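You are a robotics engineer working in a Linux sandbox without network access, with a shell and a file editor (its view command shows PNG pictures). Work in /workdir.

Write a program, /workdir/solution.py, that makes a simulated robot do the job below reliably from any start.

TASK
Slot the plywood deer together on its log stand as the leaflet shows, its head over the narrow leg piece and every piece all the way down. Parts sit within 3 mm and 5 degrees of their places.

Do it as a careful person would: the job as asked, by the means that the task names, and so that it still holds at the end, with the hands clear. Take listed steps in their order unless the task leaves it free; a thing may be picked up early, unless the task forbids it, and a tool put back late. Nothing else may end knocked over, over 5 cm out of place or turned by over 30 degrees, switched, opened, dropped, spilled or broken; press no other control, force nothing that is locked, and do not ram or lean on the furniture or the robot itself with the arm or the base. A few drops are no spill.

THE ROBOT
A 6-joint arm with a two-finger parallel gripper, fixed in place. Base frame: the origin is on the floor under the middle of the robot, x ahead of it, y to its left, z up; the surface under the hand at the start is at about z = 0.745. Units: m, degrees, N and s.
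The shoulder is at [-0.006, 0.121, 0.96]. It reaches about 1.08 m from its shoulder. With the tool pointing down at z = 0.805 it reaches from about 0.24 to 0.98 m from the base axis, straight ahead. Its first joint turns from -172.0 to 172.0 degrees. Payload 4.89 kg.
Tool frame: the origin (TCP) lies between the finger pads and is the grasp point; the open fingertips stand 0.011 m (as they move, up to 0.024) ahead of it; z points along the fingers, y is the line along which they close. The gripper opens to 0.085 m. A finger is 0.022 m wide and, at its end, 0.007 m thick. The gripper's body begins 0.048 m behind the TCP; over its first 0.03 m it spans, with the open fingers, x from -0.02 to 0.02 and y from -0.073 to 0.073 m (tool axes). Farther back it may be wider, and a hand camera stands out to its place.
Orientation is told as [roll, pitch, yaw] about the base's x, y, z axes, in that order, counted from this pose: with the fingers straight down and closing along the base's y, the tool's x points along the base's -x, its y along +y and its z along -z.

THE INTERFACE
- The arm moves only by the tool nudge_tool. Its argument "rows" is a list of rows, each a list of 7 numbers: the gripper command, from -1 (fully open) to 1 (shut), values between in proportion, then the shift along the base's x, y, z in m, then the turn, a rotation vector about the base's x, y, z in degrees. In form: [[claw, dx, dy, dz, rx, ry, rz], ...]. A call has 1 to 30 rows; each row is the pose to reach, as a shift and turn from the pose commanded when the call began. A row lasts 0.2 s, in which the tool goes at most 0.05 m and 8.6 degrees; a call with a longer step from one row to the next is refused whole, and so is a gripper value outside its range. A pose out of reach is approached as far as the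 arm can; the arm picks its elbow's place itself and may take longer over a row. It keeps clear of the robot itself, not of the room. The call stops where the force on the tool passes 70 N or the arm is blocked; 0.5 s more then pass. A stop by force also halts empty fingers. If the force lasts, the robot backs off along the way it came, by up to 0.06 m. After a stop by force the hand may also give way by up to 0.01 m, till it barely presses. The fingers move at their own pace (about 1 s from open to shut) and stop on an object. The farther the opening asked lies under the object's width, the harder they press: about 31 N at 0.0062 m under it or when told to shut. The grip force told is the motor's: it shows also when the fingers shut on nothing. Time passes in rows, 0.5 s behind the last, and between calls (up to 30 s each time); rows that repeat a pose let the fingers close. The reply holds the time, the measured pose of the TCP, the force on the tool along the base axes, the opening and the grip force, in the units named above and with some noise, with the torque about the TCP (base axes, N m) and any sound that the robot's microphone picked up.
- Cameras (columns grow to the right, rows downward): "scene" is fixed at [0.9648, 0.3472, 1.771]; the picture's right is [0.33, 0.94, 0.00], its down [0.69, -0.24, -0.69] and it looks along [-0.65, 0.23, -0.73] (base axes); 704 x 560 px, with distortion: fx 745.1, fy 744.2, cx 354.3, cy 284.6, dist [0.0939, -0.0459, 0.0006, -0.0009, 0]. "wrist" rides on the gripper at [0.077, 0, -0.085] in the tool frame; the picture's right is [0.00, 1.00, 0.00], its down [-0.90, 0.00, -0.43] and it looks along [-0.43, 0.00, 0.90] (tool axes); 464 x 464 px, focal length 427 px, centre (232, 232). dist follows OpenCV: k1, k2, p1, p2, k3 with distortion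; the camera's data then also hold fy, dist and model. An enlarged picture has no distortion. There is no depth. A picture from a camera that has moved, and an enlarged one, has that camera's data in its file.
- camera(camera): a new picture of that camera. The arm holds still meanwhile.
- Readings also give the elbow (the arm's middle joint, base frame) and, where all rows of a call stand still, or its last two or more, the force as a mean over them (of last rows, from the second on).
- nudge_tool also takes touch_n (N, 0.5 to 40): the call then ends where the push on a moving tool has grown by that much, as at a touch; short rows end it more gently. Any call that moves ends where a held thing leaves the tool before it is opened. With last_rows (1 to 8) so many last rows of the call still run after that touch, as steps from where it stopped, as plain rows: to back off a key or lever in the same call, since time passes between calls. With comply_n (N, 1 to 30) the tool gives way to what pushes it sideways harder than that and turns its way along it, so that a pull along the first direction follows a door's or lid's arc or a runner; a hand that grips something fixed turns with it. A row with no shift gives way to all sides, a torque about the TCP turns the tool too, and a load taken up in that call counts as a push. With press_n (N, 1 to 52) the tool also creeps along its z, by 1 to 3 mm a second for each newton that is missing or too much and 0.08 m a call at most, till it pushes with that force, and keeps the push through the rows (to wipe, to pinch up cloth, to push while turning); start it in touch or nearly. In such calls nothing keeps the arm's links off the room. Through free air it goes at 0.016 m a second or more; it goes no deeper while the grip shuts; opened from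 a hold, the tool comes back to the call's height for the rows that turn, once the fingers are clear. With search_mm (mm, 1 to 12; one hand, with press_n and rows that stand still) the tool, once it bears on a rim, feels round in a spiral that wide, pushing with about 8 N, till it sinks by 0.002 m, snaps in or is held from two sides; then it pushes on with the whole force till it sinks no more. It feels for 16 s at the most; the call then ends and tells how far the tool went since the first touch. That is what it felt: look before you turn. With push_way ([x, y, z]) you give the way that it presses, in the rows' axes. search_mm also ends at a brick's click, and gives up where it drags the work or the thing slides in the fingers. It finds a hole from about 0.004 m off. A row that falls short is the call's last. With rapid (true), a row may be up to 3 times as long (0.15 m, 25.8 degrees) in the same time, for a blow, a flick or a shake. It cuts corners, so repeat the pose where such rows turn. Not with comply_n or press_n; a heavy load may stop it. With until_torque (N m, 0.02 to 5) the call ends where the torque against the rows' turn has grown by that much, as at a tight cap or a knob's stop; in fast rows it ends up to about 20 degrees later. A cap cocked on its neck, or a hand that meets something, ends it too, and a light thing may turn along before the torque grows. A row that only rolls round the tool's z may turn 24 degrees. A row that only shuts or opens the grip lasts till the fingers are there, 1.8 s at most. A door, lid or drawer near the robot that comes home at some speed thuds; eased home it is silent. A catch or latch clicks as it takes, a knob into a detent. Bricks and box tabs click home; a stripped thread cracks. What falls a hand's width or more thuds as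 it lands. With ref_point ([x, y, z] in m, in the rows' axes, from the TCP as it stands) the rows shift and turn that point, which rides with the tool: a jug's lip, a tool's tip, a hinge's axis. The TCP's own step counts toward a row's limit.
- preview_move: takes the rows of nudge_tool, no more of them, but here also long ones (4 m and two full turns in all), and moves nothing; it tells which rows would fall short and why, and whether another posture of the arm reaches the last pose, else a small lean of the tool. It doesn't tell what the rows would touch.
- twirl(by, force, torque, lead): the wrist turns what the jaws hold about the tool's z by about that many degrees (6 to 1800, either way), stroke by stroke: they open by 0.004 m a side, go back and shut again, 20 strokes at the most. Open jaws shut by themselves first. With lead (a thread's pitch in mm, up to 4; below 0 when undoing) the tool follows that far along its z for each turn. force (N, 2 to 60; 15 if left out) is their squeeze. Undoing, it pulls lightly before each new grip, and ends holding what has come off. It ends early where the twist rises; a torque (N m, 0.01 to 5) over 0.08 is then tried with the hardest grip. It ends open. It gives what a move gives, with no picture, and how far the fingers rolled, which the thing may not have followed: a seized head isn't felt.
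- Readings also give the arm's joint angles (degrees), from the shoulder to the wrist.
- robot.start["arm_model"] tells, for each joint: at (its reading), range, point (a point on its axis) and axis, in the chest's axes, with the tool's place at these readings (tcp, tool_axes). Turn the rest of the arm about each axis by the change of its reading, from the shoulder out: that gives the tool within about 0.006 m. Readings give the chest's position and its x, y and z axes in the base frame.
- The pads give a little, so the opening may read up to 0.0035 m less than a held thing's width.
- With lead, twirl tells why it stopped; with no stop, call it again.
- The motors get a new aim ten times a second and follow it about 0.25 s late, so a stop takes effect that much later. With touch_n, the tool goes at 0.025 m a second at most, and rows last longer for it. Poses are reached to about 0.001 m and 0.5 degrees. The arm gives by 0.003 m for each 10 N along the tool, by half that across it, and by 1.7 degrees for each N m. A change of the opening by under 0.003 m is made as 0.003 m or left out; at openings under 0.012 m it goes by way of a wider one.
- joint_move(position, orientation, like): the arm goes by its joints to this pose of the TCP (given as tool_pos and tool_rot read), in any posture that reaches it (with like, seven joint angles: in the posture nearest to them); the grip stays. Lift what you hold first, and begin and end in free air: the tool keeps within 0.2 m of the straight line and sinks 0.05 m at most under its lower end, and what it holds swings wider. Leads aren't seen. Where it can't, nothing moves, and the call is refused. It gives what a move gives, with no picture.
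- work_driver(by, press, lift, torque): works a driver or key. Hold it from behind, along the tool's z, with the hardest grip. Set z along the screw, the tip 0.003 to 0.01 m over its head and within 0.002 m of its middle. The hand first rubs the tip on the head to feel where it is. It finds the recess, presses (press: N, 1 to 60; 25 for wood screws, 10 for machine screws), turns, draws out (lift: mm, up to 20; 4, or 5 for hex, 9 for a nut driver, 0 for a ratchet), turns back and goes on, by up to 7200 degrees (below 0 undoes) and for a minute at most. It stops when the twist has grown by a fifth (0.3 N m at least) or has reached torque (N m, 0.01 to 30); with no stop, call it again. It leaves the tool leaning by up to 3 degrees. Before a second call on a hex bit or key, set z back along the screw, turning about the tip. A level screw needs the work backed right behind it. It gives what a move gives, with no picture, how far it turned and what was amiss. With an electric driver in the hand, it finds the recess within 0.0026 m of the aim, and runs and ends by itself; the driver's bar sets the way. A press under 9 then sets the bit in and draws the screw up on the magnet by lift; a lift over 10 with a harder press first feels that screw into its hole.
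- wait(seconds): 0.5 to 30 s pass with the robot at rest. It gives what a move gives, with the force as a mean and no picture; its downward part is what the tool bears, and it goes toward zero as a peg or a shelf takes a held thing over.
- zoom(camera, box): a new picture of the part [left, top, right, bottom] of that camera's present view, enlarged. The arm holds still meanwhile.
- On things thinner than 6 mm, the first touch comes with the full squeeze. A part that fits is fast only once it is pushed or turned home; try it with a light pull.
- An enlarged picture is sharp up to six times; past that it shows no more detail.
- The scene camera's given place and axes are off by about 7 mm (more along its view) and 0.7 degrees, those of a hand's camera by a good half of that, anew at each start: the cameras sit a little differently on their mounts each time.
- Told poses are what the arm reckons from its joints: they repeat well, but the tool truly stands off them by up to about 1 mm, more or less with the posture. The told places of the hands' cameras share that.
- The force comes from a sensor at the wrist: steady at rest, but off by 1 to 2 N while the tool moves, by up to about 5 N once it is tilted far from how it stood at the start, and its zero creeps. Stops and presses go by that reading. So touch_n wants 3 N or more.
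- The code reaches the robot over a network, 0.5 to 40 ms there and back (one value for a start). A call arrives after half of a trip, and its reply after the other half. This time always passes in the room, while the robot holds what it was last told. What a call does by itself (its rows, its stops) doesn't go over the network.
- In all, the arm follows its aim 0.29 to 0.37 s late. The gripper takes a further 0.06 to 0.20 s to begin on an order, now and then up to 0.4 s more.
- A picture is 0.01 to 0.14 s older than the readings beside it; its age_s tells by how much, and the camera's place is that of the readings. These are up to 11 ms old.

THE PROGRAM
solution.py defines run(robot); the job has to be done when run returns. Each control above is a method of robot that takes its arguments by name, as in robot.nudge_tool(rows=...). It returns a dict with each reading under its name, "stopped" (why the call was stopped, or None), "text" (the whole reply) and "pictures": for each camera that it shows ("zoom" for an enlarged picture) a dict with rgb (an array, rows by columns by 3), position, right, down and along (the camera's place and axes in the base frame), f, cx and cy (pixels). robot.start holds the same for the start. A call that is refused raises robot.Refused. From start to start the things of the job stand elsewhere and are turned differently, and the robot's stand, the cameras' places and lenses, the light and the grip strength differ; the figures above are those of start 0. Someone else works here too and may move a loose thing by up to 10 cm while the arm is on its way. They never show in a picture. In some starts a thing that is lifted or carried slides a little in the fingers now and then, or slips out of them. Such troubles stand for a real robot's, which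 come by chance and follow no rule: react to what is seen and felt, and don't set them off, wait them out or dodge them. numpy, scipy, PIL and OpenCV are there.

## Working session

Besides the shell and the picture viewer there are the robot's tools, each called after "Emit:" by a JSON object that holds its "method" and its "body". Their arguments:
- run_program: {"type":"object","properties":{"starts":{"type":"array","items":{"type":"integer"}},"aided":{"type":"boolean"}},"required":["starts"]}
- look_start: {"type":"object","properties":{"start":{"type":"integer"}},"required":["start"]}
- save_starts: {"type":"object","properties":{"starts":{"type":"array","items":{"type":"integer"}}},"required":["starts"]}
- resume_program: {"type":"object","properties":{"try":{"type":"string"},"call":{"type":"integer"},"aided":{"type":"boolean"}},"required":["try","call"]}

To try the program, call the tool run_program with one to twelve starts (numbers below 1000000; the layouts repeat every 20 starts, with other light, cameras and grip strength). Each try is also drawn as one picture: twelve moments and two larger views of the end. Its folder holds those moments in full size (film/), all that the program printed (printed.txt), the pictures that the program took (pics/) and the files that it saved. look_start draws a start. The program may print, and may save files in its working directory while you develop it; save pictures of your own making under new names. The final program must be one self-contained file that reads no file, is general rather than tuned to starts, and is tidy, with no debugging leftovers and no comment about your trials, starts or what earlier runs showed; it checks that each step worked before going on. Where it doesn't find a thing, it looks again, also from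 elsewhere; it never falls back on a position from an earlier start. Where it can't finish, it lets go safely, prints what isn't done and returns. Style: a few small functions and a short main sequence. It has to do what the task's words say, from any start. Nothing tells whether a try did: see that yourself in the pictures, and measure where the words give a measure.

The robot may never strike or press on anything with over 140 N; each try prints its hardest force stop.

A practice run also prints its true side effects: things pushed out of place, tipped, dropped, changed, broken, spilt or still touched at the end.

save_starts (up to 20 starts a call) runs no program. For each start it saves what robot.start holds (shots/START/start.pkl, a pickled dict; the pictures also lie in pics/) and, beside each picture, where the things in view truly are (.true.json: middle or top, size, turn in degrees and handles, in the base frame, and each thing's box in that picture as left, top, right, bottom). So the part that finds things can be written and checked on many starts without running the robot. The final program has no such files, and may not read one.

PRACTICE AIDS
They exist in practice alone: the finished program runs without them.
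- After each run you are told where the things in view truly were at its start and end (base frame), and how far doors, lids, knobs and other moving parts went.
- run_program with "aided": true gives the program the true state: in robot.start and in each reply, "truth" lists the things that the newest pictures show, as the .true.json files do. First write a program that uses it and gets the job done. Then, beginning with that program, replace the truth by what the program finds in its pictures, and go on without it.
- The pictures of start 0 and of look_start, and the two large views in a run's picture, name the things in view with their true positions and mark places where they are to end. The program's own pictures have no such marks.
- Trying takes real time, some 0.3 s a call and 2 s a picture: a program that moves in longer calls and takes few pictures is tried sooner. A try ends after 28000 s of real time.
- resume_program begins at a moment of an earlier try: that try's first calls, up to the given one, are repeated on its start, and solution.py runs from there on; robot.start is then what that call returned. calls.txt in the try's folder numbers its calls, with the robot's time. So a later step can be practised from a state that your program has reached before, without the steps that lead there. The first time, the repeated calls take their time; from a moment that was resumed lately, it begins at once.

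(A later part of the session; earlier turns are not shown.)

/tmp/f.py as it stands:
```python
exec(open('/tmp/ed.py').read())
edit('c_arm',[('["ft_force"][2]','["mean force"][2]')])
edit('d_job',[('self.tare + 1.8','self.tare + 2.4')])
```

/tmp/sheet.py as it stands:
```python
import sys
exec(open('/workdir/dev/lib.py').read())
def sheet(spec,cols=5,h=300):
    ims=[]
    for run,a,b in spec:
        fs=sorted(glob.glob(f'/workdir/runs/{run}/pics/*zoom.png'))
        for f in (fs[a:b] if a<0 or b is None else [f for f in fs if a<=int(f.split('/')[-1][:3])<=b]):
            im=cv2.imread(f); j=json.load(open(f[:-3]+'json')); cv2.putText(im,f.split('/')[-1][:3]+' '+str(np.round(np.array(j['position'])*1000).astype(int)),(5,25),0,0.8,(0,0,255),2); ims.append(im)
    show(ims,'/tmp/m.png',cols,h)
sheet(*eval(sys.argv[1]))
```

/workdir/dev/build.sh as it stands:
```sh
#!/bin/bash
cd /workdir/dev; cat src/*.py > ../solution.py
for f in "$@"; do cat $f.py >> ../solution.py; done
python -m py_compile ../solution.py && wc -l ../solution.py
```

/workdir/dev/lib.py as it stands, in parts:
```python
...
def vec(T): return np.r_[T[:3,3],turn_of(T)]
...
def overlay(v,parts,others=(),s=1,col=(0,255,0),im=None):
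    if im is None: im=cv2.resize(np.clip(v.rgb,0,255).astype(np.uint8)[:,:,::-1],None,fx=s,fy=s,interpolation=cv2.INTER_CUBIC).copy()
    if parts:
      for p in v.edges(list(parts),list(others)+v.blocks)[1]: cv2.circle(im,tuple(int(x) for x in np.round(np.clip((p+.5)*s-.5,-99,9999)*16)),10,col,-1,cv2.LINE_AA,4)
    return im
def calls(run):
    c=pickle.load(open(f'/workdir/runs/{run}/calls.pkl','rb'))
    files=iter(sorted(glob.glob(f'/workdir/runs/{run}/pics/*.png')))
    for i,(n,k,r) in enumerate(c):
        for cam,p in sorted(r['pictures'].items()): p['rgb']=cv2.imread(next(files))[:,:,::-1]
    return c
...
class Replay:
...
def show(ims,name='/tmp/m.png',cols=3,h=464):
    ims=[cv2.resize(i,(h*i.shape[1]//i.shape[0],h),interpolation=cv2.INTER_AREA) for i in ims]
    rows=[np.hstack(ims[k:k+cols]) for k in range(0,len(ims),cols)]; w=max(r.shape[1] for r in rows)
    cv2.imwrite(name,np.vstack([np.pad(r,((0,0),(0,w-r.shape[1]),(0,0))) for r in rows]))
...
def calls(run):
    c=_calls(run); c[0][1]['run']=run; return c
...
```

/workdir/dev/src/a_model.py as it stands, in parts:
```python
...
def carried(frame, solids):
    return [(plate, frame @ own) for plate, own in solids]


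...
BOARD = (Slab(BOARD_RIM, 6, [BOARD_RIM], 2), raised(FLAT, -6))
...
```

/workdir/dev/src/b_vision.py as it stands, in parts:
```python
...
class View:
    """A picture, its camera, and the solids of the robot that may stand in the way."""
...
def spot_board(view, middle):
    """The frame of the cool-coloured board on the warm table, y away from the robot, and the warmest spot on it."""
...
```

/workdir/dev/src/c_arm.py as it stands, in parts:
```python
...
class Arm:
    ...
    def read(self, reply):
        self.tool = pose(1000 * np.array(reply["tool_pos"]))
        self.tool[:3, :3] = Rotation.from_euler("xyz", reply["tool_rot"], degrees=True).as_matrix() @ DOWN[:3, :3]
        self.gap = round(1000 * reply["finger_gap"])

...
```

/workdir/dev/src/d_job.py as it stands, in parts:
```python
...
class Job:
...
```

Emit:
{"method": "run_program", "body": {"starts": [122,123,124,125,126,127,128,129,130,131,132,133]}}

```text
start 122: the program ran to its end; ended at 352 s after 167 calls; force stops 0; side effects: none; picture: runs/044_start122/film.png
truly, at the start (base frame, m): narrow leg piece middle [0.03, 0.715, 0.793], turned 0.0 degrees; wide leg piece middle [0.37, 0.82, 0.793], turned 0.0 degrees; deer body middle [0.0, 0.82, 0.791], turned 0.0 degrees; antler piece middle [0.435, 0.715, 0.784], turned 0.0 degrees; deer tail middle [0.34, 0.695, 0.773], turned 0.0 degrees; deer kit board middle [0.2, 0.745, 0.754], turned 0.0 degrees; slotted log stand middle [0.2, 0.779, 0.767], turned 0.0 degrees
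truly, at the end (base frame, m): narrow leg piece middle [0.234, 0.78, 0.805], turned 90.0 degrees; wide leg piece middle [0.166, 0.78, 0.805], turned -90.0 degrees; deer body middle [0.215, 0.78, 0.849], turned 0.0 degrees; antler piece middle [0.257, 0.78, 0.895], turned -90.0 degrees; deer tail middle [0.148, 0.78, 0.844], turned 89.0 degrees; slotted log stand middle [0.2, 0.779, 0.767], turned 0.0 degrees; deer kit board middle [0.2, 0.745, 0.754], turned 0.0 degrees; deer leaflet middle [0.2, 1.035, 0.878], turned 0.0 degrees
cpu 31 calls 168

start 123: the program ran to its end; ended at 342 s after 168 calls; force stops 0; side effects: none; picture: runs/044_start123/film.png
truly, at the start (base frame, m): narrow leg piece middle [0.18, 0.665, 0.793], turned 0.0 degrees; wide leg piece middle [0.52, 0.77, 0.793], turned 0.0 degrees; deer body middle [0.15, 0.77, 0.791], turned 0.0 degrees; antler piece middle [0.585, 0.665, 0.784], turned 0.0 degrees; deer tail middle [0.49, 0.645, 0.773], turned 0.0 degrees; deer kit board middle [0.35, 0.695, 0.754], turned 0.0 degrees; slotted log stand middle [0.35, 0.729, 0.767], turned 0.0 degrees
truly, at the end (base frame, m): narrow leg piece middle [0.385, 0.73, 0.805], turned -90.0 degrees; wide leg piece middle [0.317, 0.73, 0.805], turned 90.0 degrees; deer body middle [0.365, 0.73, 0.849], turned 0.0 degrees; antler piece middle [0.408, 0.73, 0.895], turned -90.0 degrees; deer tail middle [0.299, 0.729, 0.844], turned -90.0 degrees; slotted log stand middle [0.351, 0.729, 0.767], turned 0.0 degrees; deer kit board middle [0.35, 0.695, 0.754], turned 0.0 degrees; deer leaflet middle [0.359, 0.996, 0.878], turned 0.0 degrees
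cpu 30 calls 169

start 124: the program ran to its end; ended at 344 s after 168 calls; force stops 0; side effects: none; picture: runs/044_start124/film.png
truly, at the start (base frame, m): narrow leg piece middle [0.03, 0.615, 0.793], turned 0.0 degrees; wide leg piece middle [0.37, 0.72, 0.793], turned 0.0 degrees; deer body middle [0.0, 0.72, 0.791], turned 0.0 degrees; antler piece middle [0.435, 0.615, 0.784], turned 0.0 degrees; deer tail middle [0.34, 0.595, 0.773], turned 0.0 degrees
truly, at the end (base frame, m): narrow leg piece middle [0.233, 0.681, 0.805], turned -90.0 degrees; wide leg piece middle [0.165, 0.681, 0.805], turned 90.0 degrees; deer body middle [0.214, 0.681, 0.849], turned -1.0 degrees; antler piece middle [0.256, 0.68, 0.895], turned 90.0 degrees; deer tail middle [0.147, 0.681, 0.844], turned 89.0 degrees; slotted log stand middle [0.199, 0.68, 0.767], turned 0.0 degrees; deer kit board middle [0.2, 0.645, 0.754], turned 0.0 degrees; deer leaflet middle [0.179, 0.942, 0.878], turned 1.0 degrees
cpu 32 calls 169

start 125: the program ran to its end; ended at 369 s after 181 calls; force stops 0; side effects: none; picture: runs/044_start125/film.png
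truly, at the start (base frame, m): narrow leg piece middle [0.13, 0.665, 0.793], turned 0.0 degrees; wide leg piece middle [0.47, 0.77, 0.793], turned 0.0 degrees; deer body middle [0.1, 0.77, 0.791], turned 0.0 degrees; antler piece middle [0.535, 0.665, 0.784], turned 0.0 degrees; deer tail middle [0.44, 0.645, 0.773], turned 0.0 degrees; deer kit board middle [0.3, 0.695, 0.754], turned 0.0 degrees; slotted log stand middle [0.3, 0.729, 0.767], turned 0.0 degrees
truly, at the end (base frame, m): narrow leg piece middle [0.335, 0.728, 0.805], turned 89.0 degrees; wide leg piece middle [0.267, 0.729, 0.805], turned 89.0 degrees; deer body middle [0.315, 0.729, 0.849], turned -1.0 degrees; antler piece middle [0.358, 0.728, 0.895], turned 89.0 degrees; deer tail middle [0.249, 0.73, 0.845], turned -91.0 degrees; slotted log stand middle [0.301, 0.728, 0.767], turned -1.0 degrees; deer kit board middle [0.3, 0.695, 0.754], turned 0.0 degrees; deer leaflet middle [0.369, 0.991, 0.878], turned 1.0 degrees
cpu 36 calls 182

start 126: the program ran to its end; ended at 351 s after 173 calls; force stops 0; side effects: none; picture: runs/044_start126/film.png
truly, at the start (base frame, m): narrow leg piece middle [0.03, 0.665, 0.793], turned 0.0 degrees; wide leg piece middle [0.37, 0.77, 0.793], turned 0.0 degrees; deer body middle [0.0, 0.77, 0.791], turned 0.0 degrees; antler piece middle [0.435, 0.665, 0.784], turned 0.0 degrees; deer tail middle [0.34, 0.645, 0.773], turned 0.0 degrees
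truly, at the end (base frame, m): narrow leg piece middle [0.234, 0.73, 0.805], turned 90.0 degrees; wide leg piece middle [0.166, 0.729, 0.805], turned 90.0 degrees; deer body middle [0.214, 0.73, 0.849], turned 0.0 degrees; antler piece middle [0.257, 0.73, 0.895], turned -89.0 degrees; deer tail middle [0.148, 0.729, 0.844], turned 89.0 degrees; slotted log stand middle [0.2, 0.729, 0.767], turned 0.0 degrees; deer kit board middle [0.2, 0.695, 0.754], turned 0.0 degrees; deer leaflet middle [0.21, 0.987, 0.878], turned 0.0 degrees
cpu 35 calls 174

start 127: the program ran to its end; ended at 481 s after 226 calls; force stops 0; side effects: none; picture: runs/044_start127/film.png
truly, at the start (base frame, m): narrow leg piece middle [0.18, 0.615, 0.793], turned 0.0 degrees; wide leg piece middle [0.52, 0.72, 0.793], turned 0.0 degrees; deer body middle [0.15, 0.72, 0.791], turned 0.0 degrees; antler piece middle [0.585, 0.615, 0.784], turned 0.0 degrees; deer tail middle [0.49, 0.595, 0.773], turned 0.0 degrees
truly, at the end (base frame, m): narrow leg piece middle [0.384, 0.68, 0.805], turned 90.0 degrees; wide leg piece middle [0.316, 0.68, 0.805], turned -90.0 degrees; deer body middle [0.364, 0.68, 0.849], turned 0.0 degrees; antler piece middle [0.407, 0.68, 0.895], turned 90.0 degrees; deer tail middle [0.298, 0.68, 0.845], turned -90.0 degrees; slotted log stand middle [0.35, 0.679, 0.767], turned 0.0 degrees; deer kit board middle [0.35, 0.645, 0.754], turned 0.0 degrees; deer leaflet middle [0.288, 0.941, 0.878], turned -1.0 degrees
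tail: it slipped out of the fingers
cpu 49 calls 227

start 128: the program ran to its end; ended at 397 s after 191 calls; force stops 0; side effects: none; picture: runs/044_start128/film.png
truly, at the start (base frame, m): narrow leg piece middle [0.13, 0.615, 0.793], turned 0.0 degrees; wide leg piece middle [0.47, 0.72, 0.793], turned 0.0 degrees; deer body middle [0.1, 0.72, 0.791], turned 0.0 degrees; antler piece middle [0.535, 0.615, 0.784], turned 0.0 degrees; deer tail middle [0.44, 0.595, 0.773], turned 0.0 degrees
truly, at the end (base frame, m): narrow leg piece middle [0.333, 0.68, 0.805], turned 89.0 degrees; wide leg piece middle [0.265, 0.681, 0.805], turned -91.0 degrees; deer body middle [0.314, 0.681, 0.849], turned -1.0 degrees; antler piece middle [0.356, 0.68, 0.895], turned 88.0 degrees; deer tail middle [0.247, 0.681, 0.844], turned 89.0 degrees; slotted log stand middle [0.299, 0.68, 0.767], turned -1.0 degrees; deer kit board middle [0.3, 0.645, 0.754], turned 0.0 degrees; deer leaflet middle [0.3, 0.939, 0.878], turned 2.0 degrees
antlers: it slipped out of the fingers
cpu 36 calls 192

start 129: the program ran to its end; ended at 425 s after 197 calls; force stops 0; side effects: none; picture: runs/044_start129/film.png
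truly, at the start (base frame, m): narrow leg piece middle [0.23, 0.615, 0.793], turned 0.0 degrees; wide leg piece middle [0.57, 0.72, 0.793], turned 0.0 degrees; deer body middle [0.2, 0.72, 0.791], turned 0.0 degrees; antler piece middle [0.635, 0.615, 0.784], turned 0.0 degrees; deer tail middle [0.54, 0.595, 0.773], turned 0.0 degrees; deer kit board middle [0.4, 0.645, 0.754], turned 0.0 degrees; slotted log stand middle [0.4, 0.679, 0.767], turned 0.0 degrees
truly, at the end (base frame, m): narrow leg piece middle [0.434, 0.679, 0.805], turned -90.0 degrees; wide leg piece middle [0.366, 0.68, 0.805], turned 90.0 degrees; deer body middle [0.414, 0.679, 0.849], turned 0.0 degrees; antler piece middle [0.457, 0.679, 0.895], turned 90.0 degrees; deer tail middle [0.348, 0.68, 0.844], turned 90.0 degrees; slotted log stand middle [0.4, 0.679, 0.767], turned 0.0 degrees; deer kit board middle [0.4, 0.645, 0.754], turned 0.0 degrees; deer leaflet middle [0.397, 0.936, 0.878], turned 0.0 degrees
body: it slipped out of the fingers
cpu 65 calls 198

start 130: the program ran to its end; ended at 350 s after 167 calls; force stops 0; side effects: none; picture: runs/044_start130/film.png
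truly, at the start (base frame, m): narrow leg piece middle [0.13, 0.615, 0.793], turned 0.0 degrees; wide leg piece middle [0.47, 0.72, 0.793], turned 0.0 degrees; deer body middle [0.1, 0.72, 0.791], turned 0.0 degrees; antler piece middle [0.535, 0.615, 0.784], turned 0.0 degrees; deer tail middle [0.44, 0.595, 0.773], turned 0.0 degrees; deer kit board middle [0.3, 0.645, 0.754], turned 0.0 degrees
truly, at the end (base frame, m): narrow leg piece middle [0.334, 0.68, 0.805], turned 90.0 degrees; wide leg piece middle [0.266, 0.68, 0.805], turned -90.0 degrees; deer body middle [0.315, 0.68, 0.849], turned 0.0 degrees; antler piece middle [0.357, 0.68, 0.895], turned -90.0 degrees; deer tail middle [0.248, 0.68, 0.844], turned 91.0 degrees; slotted log stand middle [0.3, 0.679, 0.767], turned 0.0 degrees; deer kit board middle [0.3, 0.645, 0.754], turned 0.0 degrees; deer leaflet middle [0.309, 0.937, 0.878], turned 3.0 degrees
cpu 32 calls 168

start 131: the program ran to its end; ended at 362 s after 173 calls; force stops 0; side effects: none; picture: runs/044_start131/film.png
truly, at the start (base frame, m): narrow leg piece middle [0.18, 0.615, 0.793], turned 0.0 degrees; wide leg piece middle [0.52, 0.72, 0.793], turned 0.0 degrees; deer body middle [0.15, 0.72, 0.791], turned 0.0 degrees; antler piece middle [0.585, 0.615, 0.784], turned 0.0 degrees; deer tail middle [0.49, 0.595, 0.773], turned 0.0 degrees
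truly, at the end (base frame, m): narrow leg piece middle [0.386, 0.68, 0.805], turned -92.0 degrees; wide leg piece middle [0.318, 0.682, 0.805], turned -92.0 degrees; deer body middle [0.367, 0.68, 0.849], turned -2.0 degrees; antler piece middle [0.409, 0.679, 0.895], turned -92.0 degrees; deer tail middle [0.3, 0.683, 0.844], turned 88.0 degrees; slotted log stand middle [0.352, 0.68, 0.767], turned -2.0 degrees; deer kit board middle [0.35, 0.645, 0.754], turned 0.0 degrees; deer leaflet middle [0.376, 0.934, 0.878], turned 2.0 degrees
cpu 29 calls 174

start 132: the program ran to its end; ended at 350 s after 171 calls; force stops 0; side effects: none; picture: runs/044_start132/film.png
truly, at the start (base frame, m): narrow leg piece middle [0.13, 0.615, 0.793], turned 0.0 degrees; wide leg piece middle [0.47, 0.72, 0.793], turned 0.0 degrees; deer body middle [0.1, 0.72, 0.791], turned 0.0 degrees; antler piece middle [0.535, 0.615, 0.784], turned 0.0 degrees; deer tail middle [0.44, 0.595, 0.773], turned 0.0 degrees
truly, at the end (base frame, m): narrow leg piece middle [0.334, 0.68, 0.805], turned -90.0 degrees; wide leg piece middle [0.266, 0.68, 0.805], turned -90.0 degrees; deer body middle [0.315, 0.68, 0.849], turned 0.0 degrees; antler piece middle [0.357, 0.68, 0.895], turned -89.0 degrees; deer tail middle [0.248, 0.68, 0.844], turned -89.0 degrees; slotted log stand middle [0.3, 0.679, 0.767], turned 0.0 degrees; deer kit board middle [0.3, 0.645, 0.754], turned 0.0 degrees; deer leaflet middle [0.23, 0.937, 0.878], turned 0.0 degrees
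cpu 33 calls 172

start 133: the program ran to its end; ended at 345 s after 172 calls; force stops 0; side effects: none; picture: runs/044_start133/film.png
truly, at the start (base frame, m): narrow leg piece middle [0.08, 0.665, 0.793], turned 0.0 degrees; wide leg piece middle [0.42, 0.77, 0.793], turned 0.0 degrees; deer body middle [0.05, 0.77, 0.791], turned 0.0 degrees; antler piece middle [0.485, 0.665, 0.784], turned 0.0 degrees; deer tail middle [0.39, 0.645, 0.773], turned 0.0 degrees; deer kit board middle [0.25, 0.695, 0.754], turned 0.0 degrees; slotted log stand middle [0.25, 0.729, 0.767], turned 0.0 degrees
truly, at the end (base frame, m): narrow leg piece middle [0.284, 0.73, 0.805], turned 90.0 degrees; wide leg piece middle [0.216, 0.73, 0.805], turned 90.0 degrees; deer body middle [0.264, 0.73, 0.849], turned 0.0 degrees; antler piece middle [0.307, 0.73, 0.895], turned 91.0 degrees; deer tail middle [0.198, 0.729, 0.844], turned 89.0 degrees; slotted log stand middle [0.25, 0.729, 0.767], turned 0.0 degrees; deer kit board middle [0.25, 0.695, 0.754], turned 0.0 degrees; deer leaflet middle [0.226, 0.992, 0.878], turned 1.0 degrees
cpu 34 calls 173
```

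```bash
cd /workdir; cp -r dev/src dev/src_bak5; dev/build.sh harness drops
```

```text
1289 ../solution.py
```

Emit:
{"method": "run_program", "body": {"starts": [134,135,136,137,138,139,140,141,142,143,144,145]}}

```text
start 134: the program ran to its end; ended at 509 s after 215 calls; force stops 0; side effects: none; picture: runs/045_start134/film.png
truly, at the start (base frame, m): narrow leg piece middle [0.13, 0.615, 0.793], turned 0.0 degrees; wide leg piece middle [0.47, 0.72, 0.793], turned 0.0 degrees; deer body middle [0.1, 0.72, 0.791], turned 0.0 degrees; antler piece middle [0.535, 0.615, 0.784], turned 0.0 degrees; deer tail middle [0.44, 0.595, 0.773], turned 0.0 degrees
truly, at the end (base frame, m): narrow leg piece middle [0.334, 0.68, 0.805], turned -90.0 degrees; wide leg piece middle [0.266, 0.68, 0.805], turned 90.0 degrees; deer body middle [0.315, 0.68, 0.849], turned 0.0 degrees; antler piece middle [0.357, 0.68, 0.895], turned 90.0 degrees; deer tail middle [0.301, 0.663, 0.792], turned -15.0 degrees; slotted log stand middle [0.3, 0.679, 0.767], turned 0.0 degrees; deer kit board middle [0.3, 0.645, 0.754], turned 0.0 degrees; deer leaflet middle [0.319, 0.937, 0.878], turned 0.0 degrees
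wide leg piece: drop
antlers: drop
tail: drop
there is no way to get at the tail
Not fitted: tail
cpu 103 calls 216

start 135: the program ran to its end; ended at 765 s after 276 calls; force stops 0; side effects: none; picture: runs/045_start135/film.png
truly, at the start (base frame, m): narrow leg piece middle [0.13, 0.715, 0.793], turned 0.0 degrees; wide leg piece middle [0.47, 0.82, 0.793], turned 0.0 degrees; deer body middle [0.1, 0.82, 0.791], turned 0.0 degrees; antler piece middle [0.535, 0.715, 0.784], turned 0.0 degrees; deer tail middle [0.44, 0.695, 0.773], turned 0.0 degrees
truly, at the end (base frame, m): narrow leg piece middle [0.334, 0.778, 0.805], turned -91.0 degrees; wide leg piece middle [0.266, 0.779, 0.805], turned 89.0 degrees; deer body middle [0.298, 0.904, 0.756], turned -2.0 degrees; antler piece middle [0.535, 0.715, 0.784], turned 0.0 degrees; deer tail middle [0.44, 0.695, 0.773], turned 0.0 degrees; slotted log stand middle [0.3, 0.778, 0.767], turned -1.0 degrees; deer kit board middle [0.3, 0.745, 0.754], turned 0.0 degrees
narrow leg piece: drop
body: drop
no sign of the body
Not fitted: body, antlers, tail
cpu 363 calls 277

start 136: the program ran to its end; ended at 817 s after 316 calls; force stops 0; side effects: none; picture: runs/045_start136/film.png
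truly, at the start (base frame, m): narrow leg piece middle [0.23, 0.615, 0.793], turned 0.0 degrees; wide leg piece middle [0.57, 0.72, 0.793], turned 0.0 degrees; deer body middle [0.2, 0.72, 0.791], turned 0.0 degrees; antler piece middle [0.635, 0.615, 0.784], turned 0.0 degrees; deer tail middle [0.54, 0.595, 0.773], turned 0.0 degrees; deer kit board middle [0.4, 0.645, 0.754], turned 0.0 degrees; slotted log stand middle [0.4, 0.679, 0.767], turned 0.0 degrees
truly, at the end (base frame, m): narrow leg piece middle [0.434, 0.68, 0.805], turned 90.0 degrees; wide leg piece middle [0.366, 0.68, 0.805], turned 90.0 degrees; deer body middle [0.415, 0.68, 0.849], turned 0.0 degrees; antler piece middle [0.457, 0.68, 0.895], turned -90.0 degrees; deer tail middle [0.348, 0.68, 0.844], turned 90.0 degrees; slotted log stand middle [0.4, 0.679, 0.767], turned 0.0 degrees; deer kit board middle [0.4, 0.645, 0.754], turned 0.0 degrees; deer leaflet middle [0.403, 0.942, 0.878], turned 1.0 degrees
narrow leg piece: drop
antlers: it slipped out of the fingers
antlers: drop
antlers: it slipped out of the fingers
antlers: it is no longer where it was
tail: drop
cpu 230 calls 317

start 137: the program ran to its end; ended at 1386 s after 520 calls; force stops 0; side effects: none; picture: runs/045_start137/film.png
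truly, at the start (base frame, m): narrow leg piece middle [0.18, 0.615, 0.793], turned 0.0 degrees; wide leg piece middle [0.52, 0.72, 0.793], turned 0.0 degrees; deer body middle [0.15, 0.72, 0.791], turned 0.0 degrees; antler piece middle [0.585, 0.615, 0.784], turned 0.0 degrees; deer tail middle [0.49, 0.595, 0.773], turned 0.0 degrees; deer kit board middle [0.35, 0.645, 0.754], turned 0.0 degrees; slotted log stand middle [0.35, 0.679, 0.767], turned 0.0 degrees
truly, at the end (base frame, m): narrow leg piece middle [0.384, 0.68, 0.805], turned 90.0 degrees; wide leg piece middle [0.316, 0.68, 0.805], turned 90.0 degrees; deer body middle [0.365, 0.681, 0.849], turned 0.0 degrees; antler piece middle [0.407, 0.681, 0.895], turned -90.0 degrees; deer tail middle [0.348, 0.691, 0.783], turned -12.0 degrees; slotted log stand middle [0.35, 0.679, 0.767], turned 0.0 degrees; deer kit board middle [0.35, 0.645, 0.754], turned 0.0 degrees; deer leaflet middle [0.405, 0.935, 0.878], turned 0.0 degrees
narrow leg piece: drop
wide leg piece: drop
body: it slipped out of the fingers
body: it is no longer where it was
body: the fingers did not close on it
body: the fingers did not close on it
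body: the fingers did not close on it
body: it slipped out of the fingers
tail: drop
tail: it slipped out of the fingers
es, **options)
  File "solution.py", line 553, in send
    reply = self.robot.nudge_tool(rows=np.array(rows).tolist(), **options)
  File "solution.py", line 1225, in call
    if len(s.calls) > _MAX: raise RuntimeError('too many calls')
                            ^^^^^^^^^^^^^^^^^^^^^^^^^^^^^^^^^^^^
RuntimeError: too many calls

cpu 432 calls 521

start 138: the program ran to its end; ended at 1133 s after 465 calls; force stops 0; side effects: none; picture: runs/045_start138/film.png
truly, at the start (base frame, m): narrow leg piece middle [0.13, 0.615, 0.793], turned 0.0 degrees; wide leg piece middle [0.47, 0.72, 0.793], turned 0.0 degrees; deer body middle [0.1, 0.72, 0.791], turned 0.0 degrees; antler piece middle [0.535, 0.615, 0.784], turned 0.0 degrees; deer tail middle [0.44, 0.595, 0.773], turned 0.0 degrees; deer kit board middle [0.3, 0.645, 0.754], turned 0.0 degrees; slotted log stand middle [0.3, 0.679, 0.767], turned 0.0 degrees
truly, at the end (base frame, m): narrow leg piece middle [0.331, 0.68, 0.805], turned 89.0 degrees; wide leg piece middle [0.263, 0.682, 0.805], turned -91.0 degrees; deer body middle [0.312, 0.681, 0.849], turned -1.0 degrees; antler piece middle [0.354, 0.68, 0.895], turned -91.0 degrees; deer tail middle [0.246, 0.682, 0.844], turned 88.0 degrees; slotted log stand middle [0.297, 0.68, 0.767], turned -1.0 degrees; deer kit board middle [0.3, 0.645, 0.754], turned 0.0 degrees; deer leaflet middle [0.327, 0.944, 0.878], turned -1.0 degrees
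narrow leg piece: drop
wide leg piece: it slipped out of the fingers
wide leg piece: it slipped out of the fingers
body: drop
body: it slipped out of the fingers
antlers: drop
tail: it slipped out of the fingers
cpu 286 calls 466

start 139: the program ran to its end; ended at 615 s after 263 calls; force stops 0; side effects: none; picture: runs/045_start139/film.png
truly, at the start (base frame, m): narrow leg piece middle [0.13, 0.715, 0.793], turned 0.0 degrees; wide leg piece middle [0.47, 0.82, 0.793], turned 0.0 degrees; deer body middle [0.1, 0.82, 0.791], turned 0.0 degrees; antler piece middle [0.535, 0.715, 0.784], turned 0.0 degrees; deer tail middle [0.44, 0.695, 0.773], turned 0.0 degrees
truly, at the end (base frame, m): narrow leg piece middle [0.336, 0.78, 0.805], turned 90.0 degrees; wide leg piece middle [0.268, 0.78, 0.805], turned 90.0 degrees; deer body middle [0.316, 0.78, 0.849], turned 0.0 degrees; antler piece middle [0.358, 0.78, 0.895], turned -90.0 degrees; deer tail middle [0.25, 0.78, 0.845], turned 90.0 degrees; slotted log stand middle [0.302, 0.779, 0.767], turned 0.0 degrees; deer kit board middle [0.3, 0.745, 0.754], turned 0.0 degrees; deer leaflet middle [0.284, 1.041, 0.878], turned 1.0 degrees
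wide leg piece: drop
antlers: drop
antlers: it slipped out of the fingers
cpu 145 calls 264

start 140: the program ran to its end; ended at 507 s after 219 calls; force stops 0; side effects: none; picture: runs/045_start140/film.png
truly, at the start (base frame, m): narrow leg piece middle [0.03, 0.665, 0.793], turned 0.0 degrees; wide leg piece middle [0.37, 0.77, 0.793], turned 0.0 degrees; deer body middle [0.0, 0.77, 0.791], turned 0.0 degrees; antler piece middle [0.435, 0.665, 0.784], turned 0.0 degrees; deer tail middle [0.34, 0.645, 0.773], turned 0.0 degrees; slotted log stand middle [0.2, 0.729, 0.767], turned 0.0 degrees; deer kit board middle [0.2, 0.695, 0.754], turned 0.0 degrees
truly, at the end (base frame, m): narrow leg piece middle [0.234, 0.73, 0.805], turned 90.0 degrees; wide leg piece middle [0.166, 0.73, 0.805], turned -90.0 degrees; deer body middle [0.214, 0.73, 0.849], turned 0.0 degrees; antler piece middle [0.257, 0.73, 0.895], turned 90.0 degrees; deer tail middle [0.148, 0.73, 0.845], turned -90.0 degrees; slotted log stand middle [0.2, 0.729, 0.767], turned 0.0 degrees; deer kit board middle [0.2, 0.695, 0.754], turned 0.0 degrees; deer leaflet middle [0.2, 0.985, 0.878], turned 0.0 degrees
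wide leg piece: drop
body: drop
antlers: drop
cpu 78 calls 220

start 141: the program ran to its end; ended at 1057 s after 379 calls; force stops 0; side effects: none; picture: runs/045_start141/film.png
truly, at the start (base frame, m): narrow leg piece middle [0.13, 0.665, 0.793], turned 0.0 degrees; wide leg piece middle [0.47, 0.77, 0.793], turned 0.0 degrees; deer body middle [0.1, 0.77, 0.791], turned 0.0 degrees; antler piece middle [0.535, 0.665, 0.784], turned 0.0 degrees; deer tail middle [0.44, 0.645, 0.773], turned 0.0 degrees
truly, at the end (base frame, m): narrow leg piece middle [0.334, 0.729, 0.805], turned 89.0 degrees; wide leg piece middle [0.266, 0.73, 0.805], turned 89.0 degrees; deer body middle [0.315, 0.73, 0.849], turned -1.0 degrees; antler piece middle [0.357, 0.729, 0.895], turned 90.0 degrees; deer tail middle [0.351, 0.517, 0.748], turned 131.0 degrees; deer kit board middle [0.3, 0.695, 0.754], turned 0.0 degrees; slotted log stand middle [0.3, 0.729, 0.767], turned -1.0 degrees
wide leg piece: it slipped out of the fingers
body: drop
antlers: drop
antlers: it slipped out of the fingers
tail: drop
there is no way to get at the tail
Not fitted: tail
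cpu 362 calls 380

start 142: the program ran to its end; ended at 556 s after 233 calls; force stops 0; side effects: none; picture: runs/045_start142/film.png
truly, at the start (base frame, m): narrow leg piece middle [0.03, 0.715, 0.793], turned 0.0 degrees; wide leg piece middle [0.37, 0.82, 0.793], turned 0.0 degrees; deer body middle [0.0, 0.82, 0.791], turned 0.0 degrees; antler piece middle [0.435, 0.715, 0.784], turned 0.0 degrees; deer tail middle [0.34, 0.695, 0.773], turned 0.0 degrees; deer kit board middle [0.2, 0.745, 0.754], turned 0.0 degrees
truly, at the end (base frame, m): narrow leg piece middle [0.234, 0.78, 0.805], turned 90.0 degrees; wide leg piece middle [0.166, 0.78, 0.805], turned -90.0 degrees; deer body middle [0.215, 0.78, 0.849], turned 0.0 degrees; antler piece middle [0.257, 0.78, 0.895], turned 90.0 degrees; deer tail middle [0.148, 0.78, 0.844], turned -90.0 degrees; slotted log stand middle [0.2, 0.779, 0.767], turned 0.0 degrees; deer kit board middle [0.2, 0.745, 0.754], turned 0.0 degrees; deer leaflet middle [0.2, 1.035, 0.878], turned 0.0 degrees
narrow leg piece: drop
wide leg piece: drop
wide leg piece: the arm did not arrive
antlers: drop
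cpu 110 calls 234

start 143: the program ran to its end; ended at 457 s after 202 calls; force stops 0; side effects: none; picture: runs/045_start143/film.png
truly, at the start (base frame, m): narrow leg piece middle [0.18, 0.665, 0.793], turned 0.0 degrees; wide leg piece middle [0.52, 0.77, 0.793], turned 0.0 degrees; deer body middle [0.15, 0.77, 0.791], turned 0.0 degrees; antler piece middle [0.585, 0.665, 0.784], turned 0.0 degrees; deer tail middle [0.49, 0.645, 0.773], turned 0.0 degrees; deer kit board middle [0.35, 0.695, 0.754], turned 0.0 degrees; slotted log stand middle [0.35, 0.729, 0.767], turned 0.0 degrees
truly, at the end (base frame, m): narrow leg piece middle [0.384, 0.73, 0.805], turned 90.0 degrees; wide leg piece middle [0.316, 0.73, 0.805], turned 90.0 degrees; deer body middle [0.365, 0.73, 0.849], turned 0.0 degrees; antler piece middle [0.407, 0.73, 0.895], turned -89.0 degrees; deer tail middle [0.298, 0.73, 0.844], turned 90.0 degrees; slotted log stand middle [0.35, 0.729, 0.767], turned 0.0 degrees; deer kit board middle [0.35, 0.695, 0.754], turned 0.0 degrees; deer leaflet middle [0.359, 0.996, 0.878], turned 0.0 degrees
narrow leg piece: drop
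wide leg piece: drop
antlers: drop
cpu 69 calls 203

start 144: the program ran to its end; ended at 686 s after 293 calls; force stops 0; side effects: none; picture: runs/045_start144/film.png
truly, at the start (base frame, m): narrow leg piece middle [0.03, 0.615, 0.793], turned 0.0 degrees; wide leg piece middle [0.37, 0.72, 0.793], turned 0.0 degrees; deer body middle [0.0, 0.72, 0.791], turned 0.0 degrees; antler piece middle [0.435, 0.615, 0.784], turned 0.0 degrees; deer tail middle [0.34, 0.595, 0.773], turned 0.0 degrees; slotted log stand middle [0.2, 0.679, 0.767], turned 0.0 degrees; deer kit board middle [0.2, 0.645, 0.754], turned 0.0 degrees; deer leaflet middle [0.179, 0.942, 0.878], turned 1.0 degrees
truly, at the end (base frame, m): narrow leg piece middle [0.234, 0.68, 0.805], turned -90.0 degrees; wide leg piece middle [0.166, 0.68, 0.805], turned 90.0 degrees; deer body middle [0.215, 0.68, 0.849], turned -1.0 degrees; antler piece middle [0.257, 0.679, 0.895], turned -89.0 degrees; deer tail middle [0.148, 0.681, 0.844], turned 89.0 degrees; slotted log stand middle [0.2, 0.679, 0.767], turned 0.0 degrees; deer kit board middle [0.2, 0.645, 0.754], turned 0.0 degrees; deer leaflet middle [0.179, 0.942, 0.878], turned 1.0 degrees
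body: drop
antlers: drop
tail: drop
cpu 146 calls 294

start 145: the program ran to its end; ended at 701 s after 296 calls; force stops 0; side effects: none; picture: runs/045_start145/film.png
truly, at the start (base frame, m): narrow leg piece middle [0.13, 0.665, 0.793], turned 0.0 degrees; wide leg piece middle [0.47, 0.77, 0.793], turned 0.0 degrees; deer body middle [0.1, 0.77, 0.791], turned 0.0 degrees; antler piece middle [0.535, 0.665, 0.784], turned 0.0 degrees; deer tail middle [0.44, 0.645, 0.773], turned 0.0 degrees
truly, at the end (base frame, m): narrow leg piece middle [0.334, 0.73, 0.805], turned 90.0 degrees; wide leg piece middle [0.266, 0.73, 0.805], turned 90.0 degrees; deer body middle [0.314, 0.73, 0.849], turned 0.0 degrees; antler piece middle [0.357, 0.73, 0.895], turned -90.0 degrees; deer tail middle [0.248, 0.73, 0.844], turned 90.0 degrees; slotted log stand middle [0.3, 0.729, 0.767], turned 0.0 degrees; deer kit board middle [0.3, 0.695, 0.754], turned 0.0 degrees; deer leaflet middle [0.369, 0.991, 0.878], turned 1.0 degrees
narrow leg piece: no sign of the stand
wide leg piece: drop
antlers: drop
tail: drop
cpu 174 calls 297
```

```bash
cd /workdir; head -22 runs/045_start145/log.txt | cut -c1-140; python /tmp/sheet.py '([("045_start145",0,22)],5,300)'
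```

```text
[3] find_stand
    fit logx1 v1 0.50 (-607.1 922.4 753.3 0 0 10.9) d(1 0.7 -0.7 0 0 2.9)*
    fit logx1 v1 0.38 (-619.1 910.7 742.1 0 0 9.6) d(-5.8 1.5 -11.2 0 0 -1.2)
    fit logx1 v1 0.29 (-580.5 766.6 756 0 0 -90.4) d(0 -1.5 2 0 0 -2.4)*
    fit logx1 v1 0.36 (-106.1 737.9 749.1 0 0 -0.2) d(0.5 2.3 -4.9 0 0 -0.2)*
    fit logx1 v1 0.31 (-525.9 893.4 755.7 0 0 0.2) d(-1.1 -1.8 1.7 0 0 0.2)*
    fit logx1 v1 0.49 (-598.2 915.9 753.1 0 0 11.1) d(-0.9 -6.2 -0.9 0 0 -4.9)*
    fit logx1 v1 0.19 (-607.6 903.7 758.2 0 0 9.7) d(2.5 -0.7 5.1 0 0 -1.4)*
    fit logx1 v1 0.49 (-645.5 801.3 755 0 0 11.3) d(0.4 -3.8 1 0 0 -4.7)
    fit logx1 v1 0.29 (-629.9 798.8 759 0 0 9.3) d(3.8 0.7 4 0 0 -2.0)*
    fit logx1 v1 0.35 (-489.5 766.9 756.8 0 0 -90.3) d(0.2 0.9 2.8 0 0 -2.3)*
    fit logx1 v1 0.26 (-667.2 730 756.9 0 0 39.1) d(1.5 4 2.9 0 0 7.1)*
    fit logx1 v1 0.35 (-113.6 689.5 756.9 0 0 -0.5) d(-0.4 -1.5 2.9 0 0 -0.5)*
    fit logx1 v1 0.26 (-487.5 642.6 760.2 0 0 33.4) d(3.5 3.6 6.2 0 0 9.4)*
    fit logx1 v1 0.25 (-209.8 777.3 749.4 0 0 11.7) d(-1.8 -2.3 -4.6 0 0 -4.3)
    fit logx1 v1 0.42 (-50.6 558.4 761.6 0 0 89.8) d(-4.5 1.8 7.6 0 0 1.8)*
    fit logx1 v1 0.34 (-37.6 563.4 757.9 0 0 89.8) d(1 -0.9 -3.7 0 0 0.0)
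[40] TROUBLE no sign of the stand
[44] find_stand
    fit logx1 v1 0.91 (306.2 730.8 752.9 0 0 -0.1) d(0 1.9 -1.1 0 0 -0.1)
    fit logx1 v1 0.98 (305.5 731.1 752.1 0 0 -0.2) d(-0.8 0.4 -0.8 0 0 -0.1)
[48] calibrate
```

View /tmp/m.png

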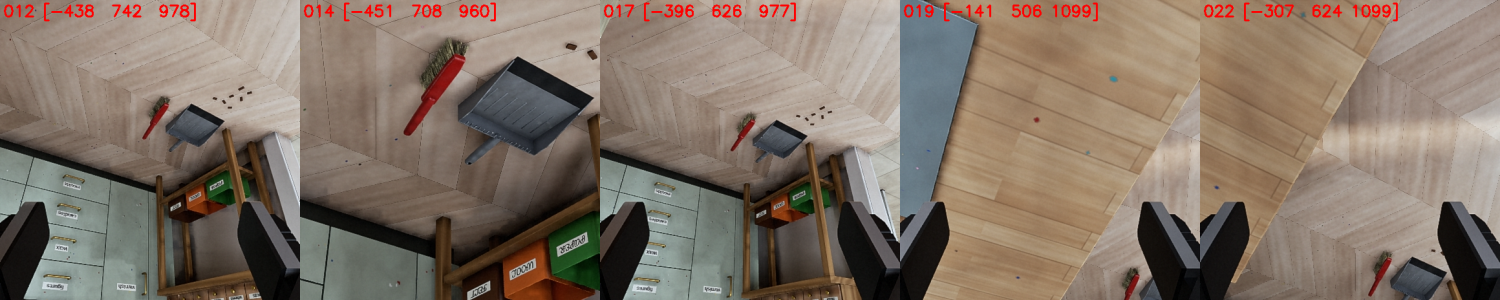

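```bash
cd /workdir; ls runs/045_start145/pics | head -8; cat > /tmp/c.py <<'E'
exec(open('/workdir/dev/lib.py').read())
R='045_start145'; c=calls(R); ims=[]
sh=Job(Replay(c)).arm.shoulder
for i,(n,k,r) in enumerate(c[:50]):
    if n=='camera':
        v=View(r['pictures']['scene']); b,blob=spot_board(v,sh); print(i,None if b is None else vec(b),blob,v.camera[:3,3])
        ims.append(overlay(v,[] if b is None else carried(b,[BOARD]),s=1))
show(ims,cols=2,h=560)
E
python /tmp/c.py; ls dev/*.py
```

```text
000_scene.json
000_scene.png
000_wrist.json
000_wrist.png
001_scene.json
001_scene.png
012_zoom.json
012_zoom.png
1 [-384.81  759.12  754.      0.      0.    -30.  ] [-603.95  989.56  754.  ] [ 779.9  108.2 1495.1]
42 [290.2 694.9 754.    0.    0.    0. ] [290.2 744.9 754. ] [ 779.9  108.2 1495.1]
dev/aided1.py
dev/base.py
dev/calls.py
dev/drops.py
dev/final_plain_v1.py
dev/harness.py
dev/holdcase.py
dev/holdlib.py
dev/holdreg.py
dev/holdset.py
dev/lib.py
dev/mc.py
dev/mkresume.py
dev/pinchcheck.py
dev/rect.py
dev/resume.py
dev/shapes.py
dev/shapes0.py
dev/short.py
dev/stats.py
dev/t1.py
dev/t2.py
dev/t3.py
dev/t4.py
dev/t5.py
dev/t6.py
dev/t7.py
dev/t8.py
dev/vis.py
```

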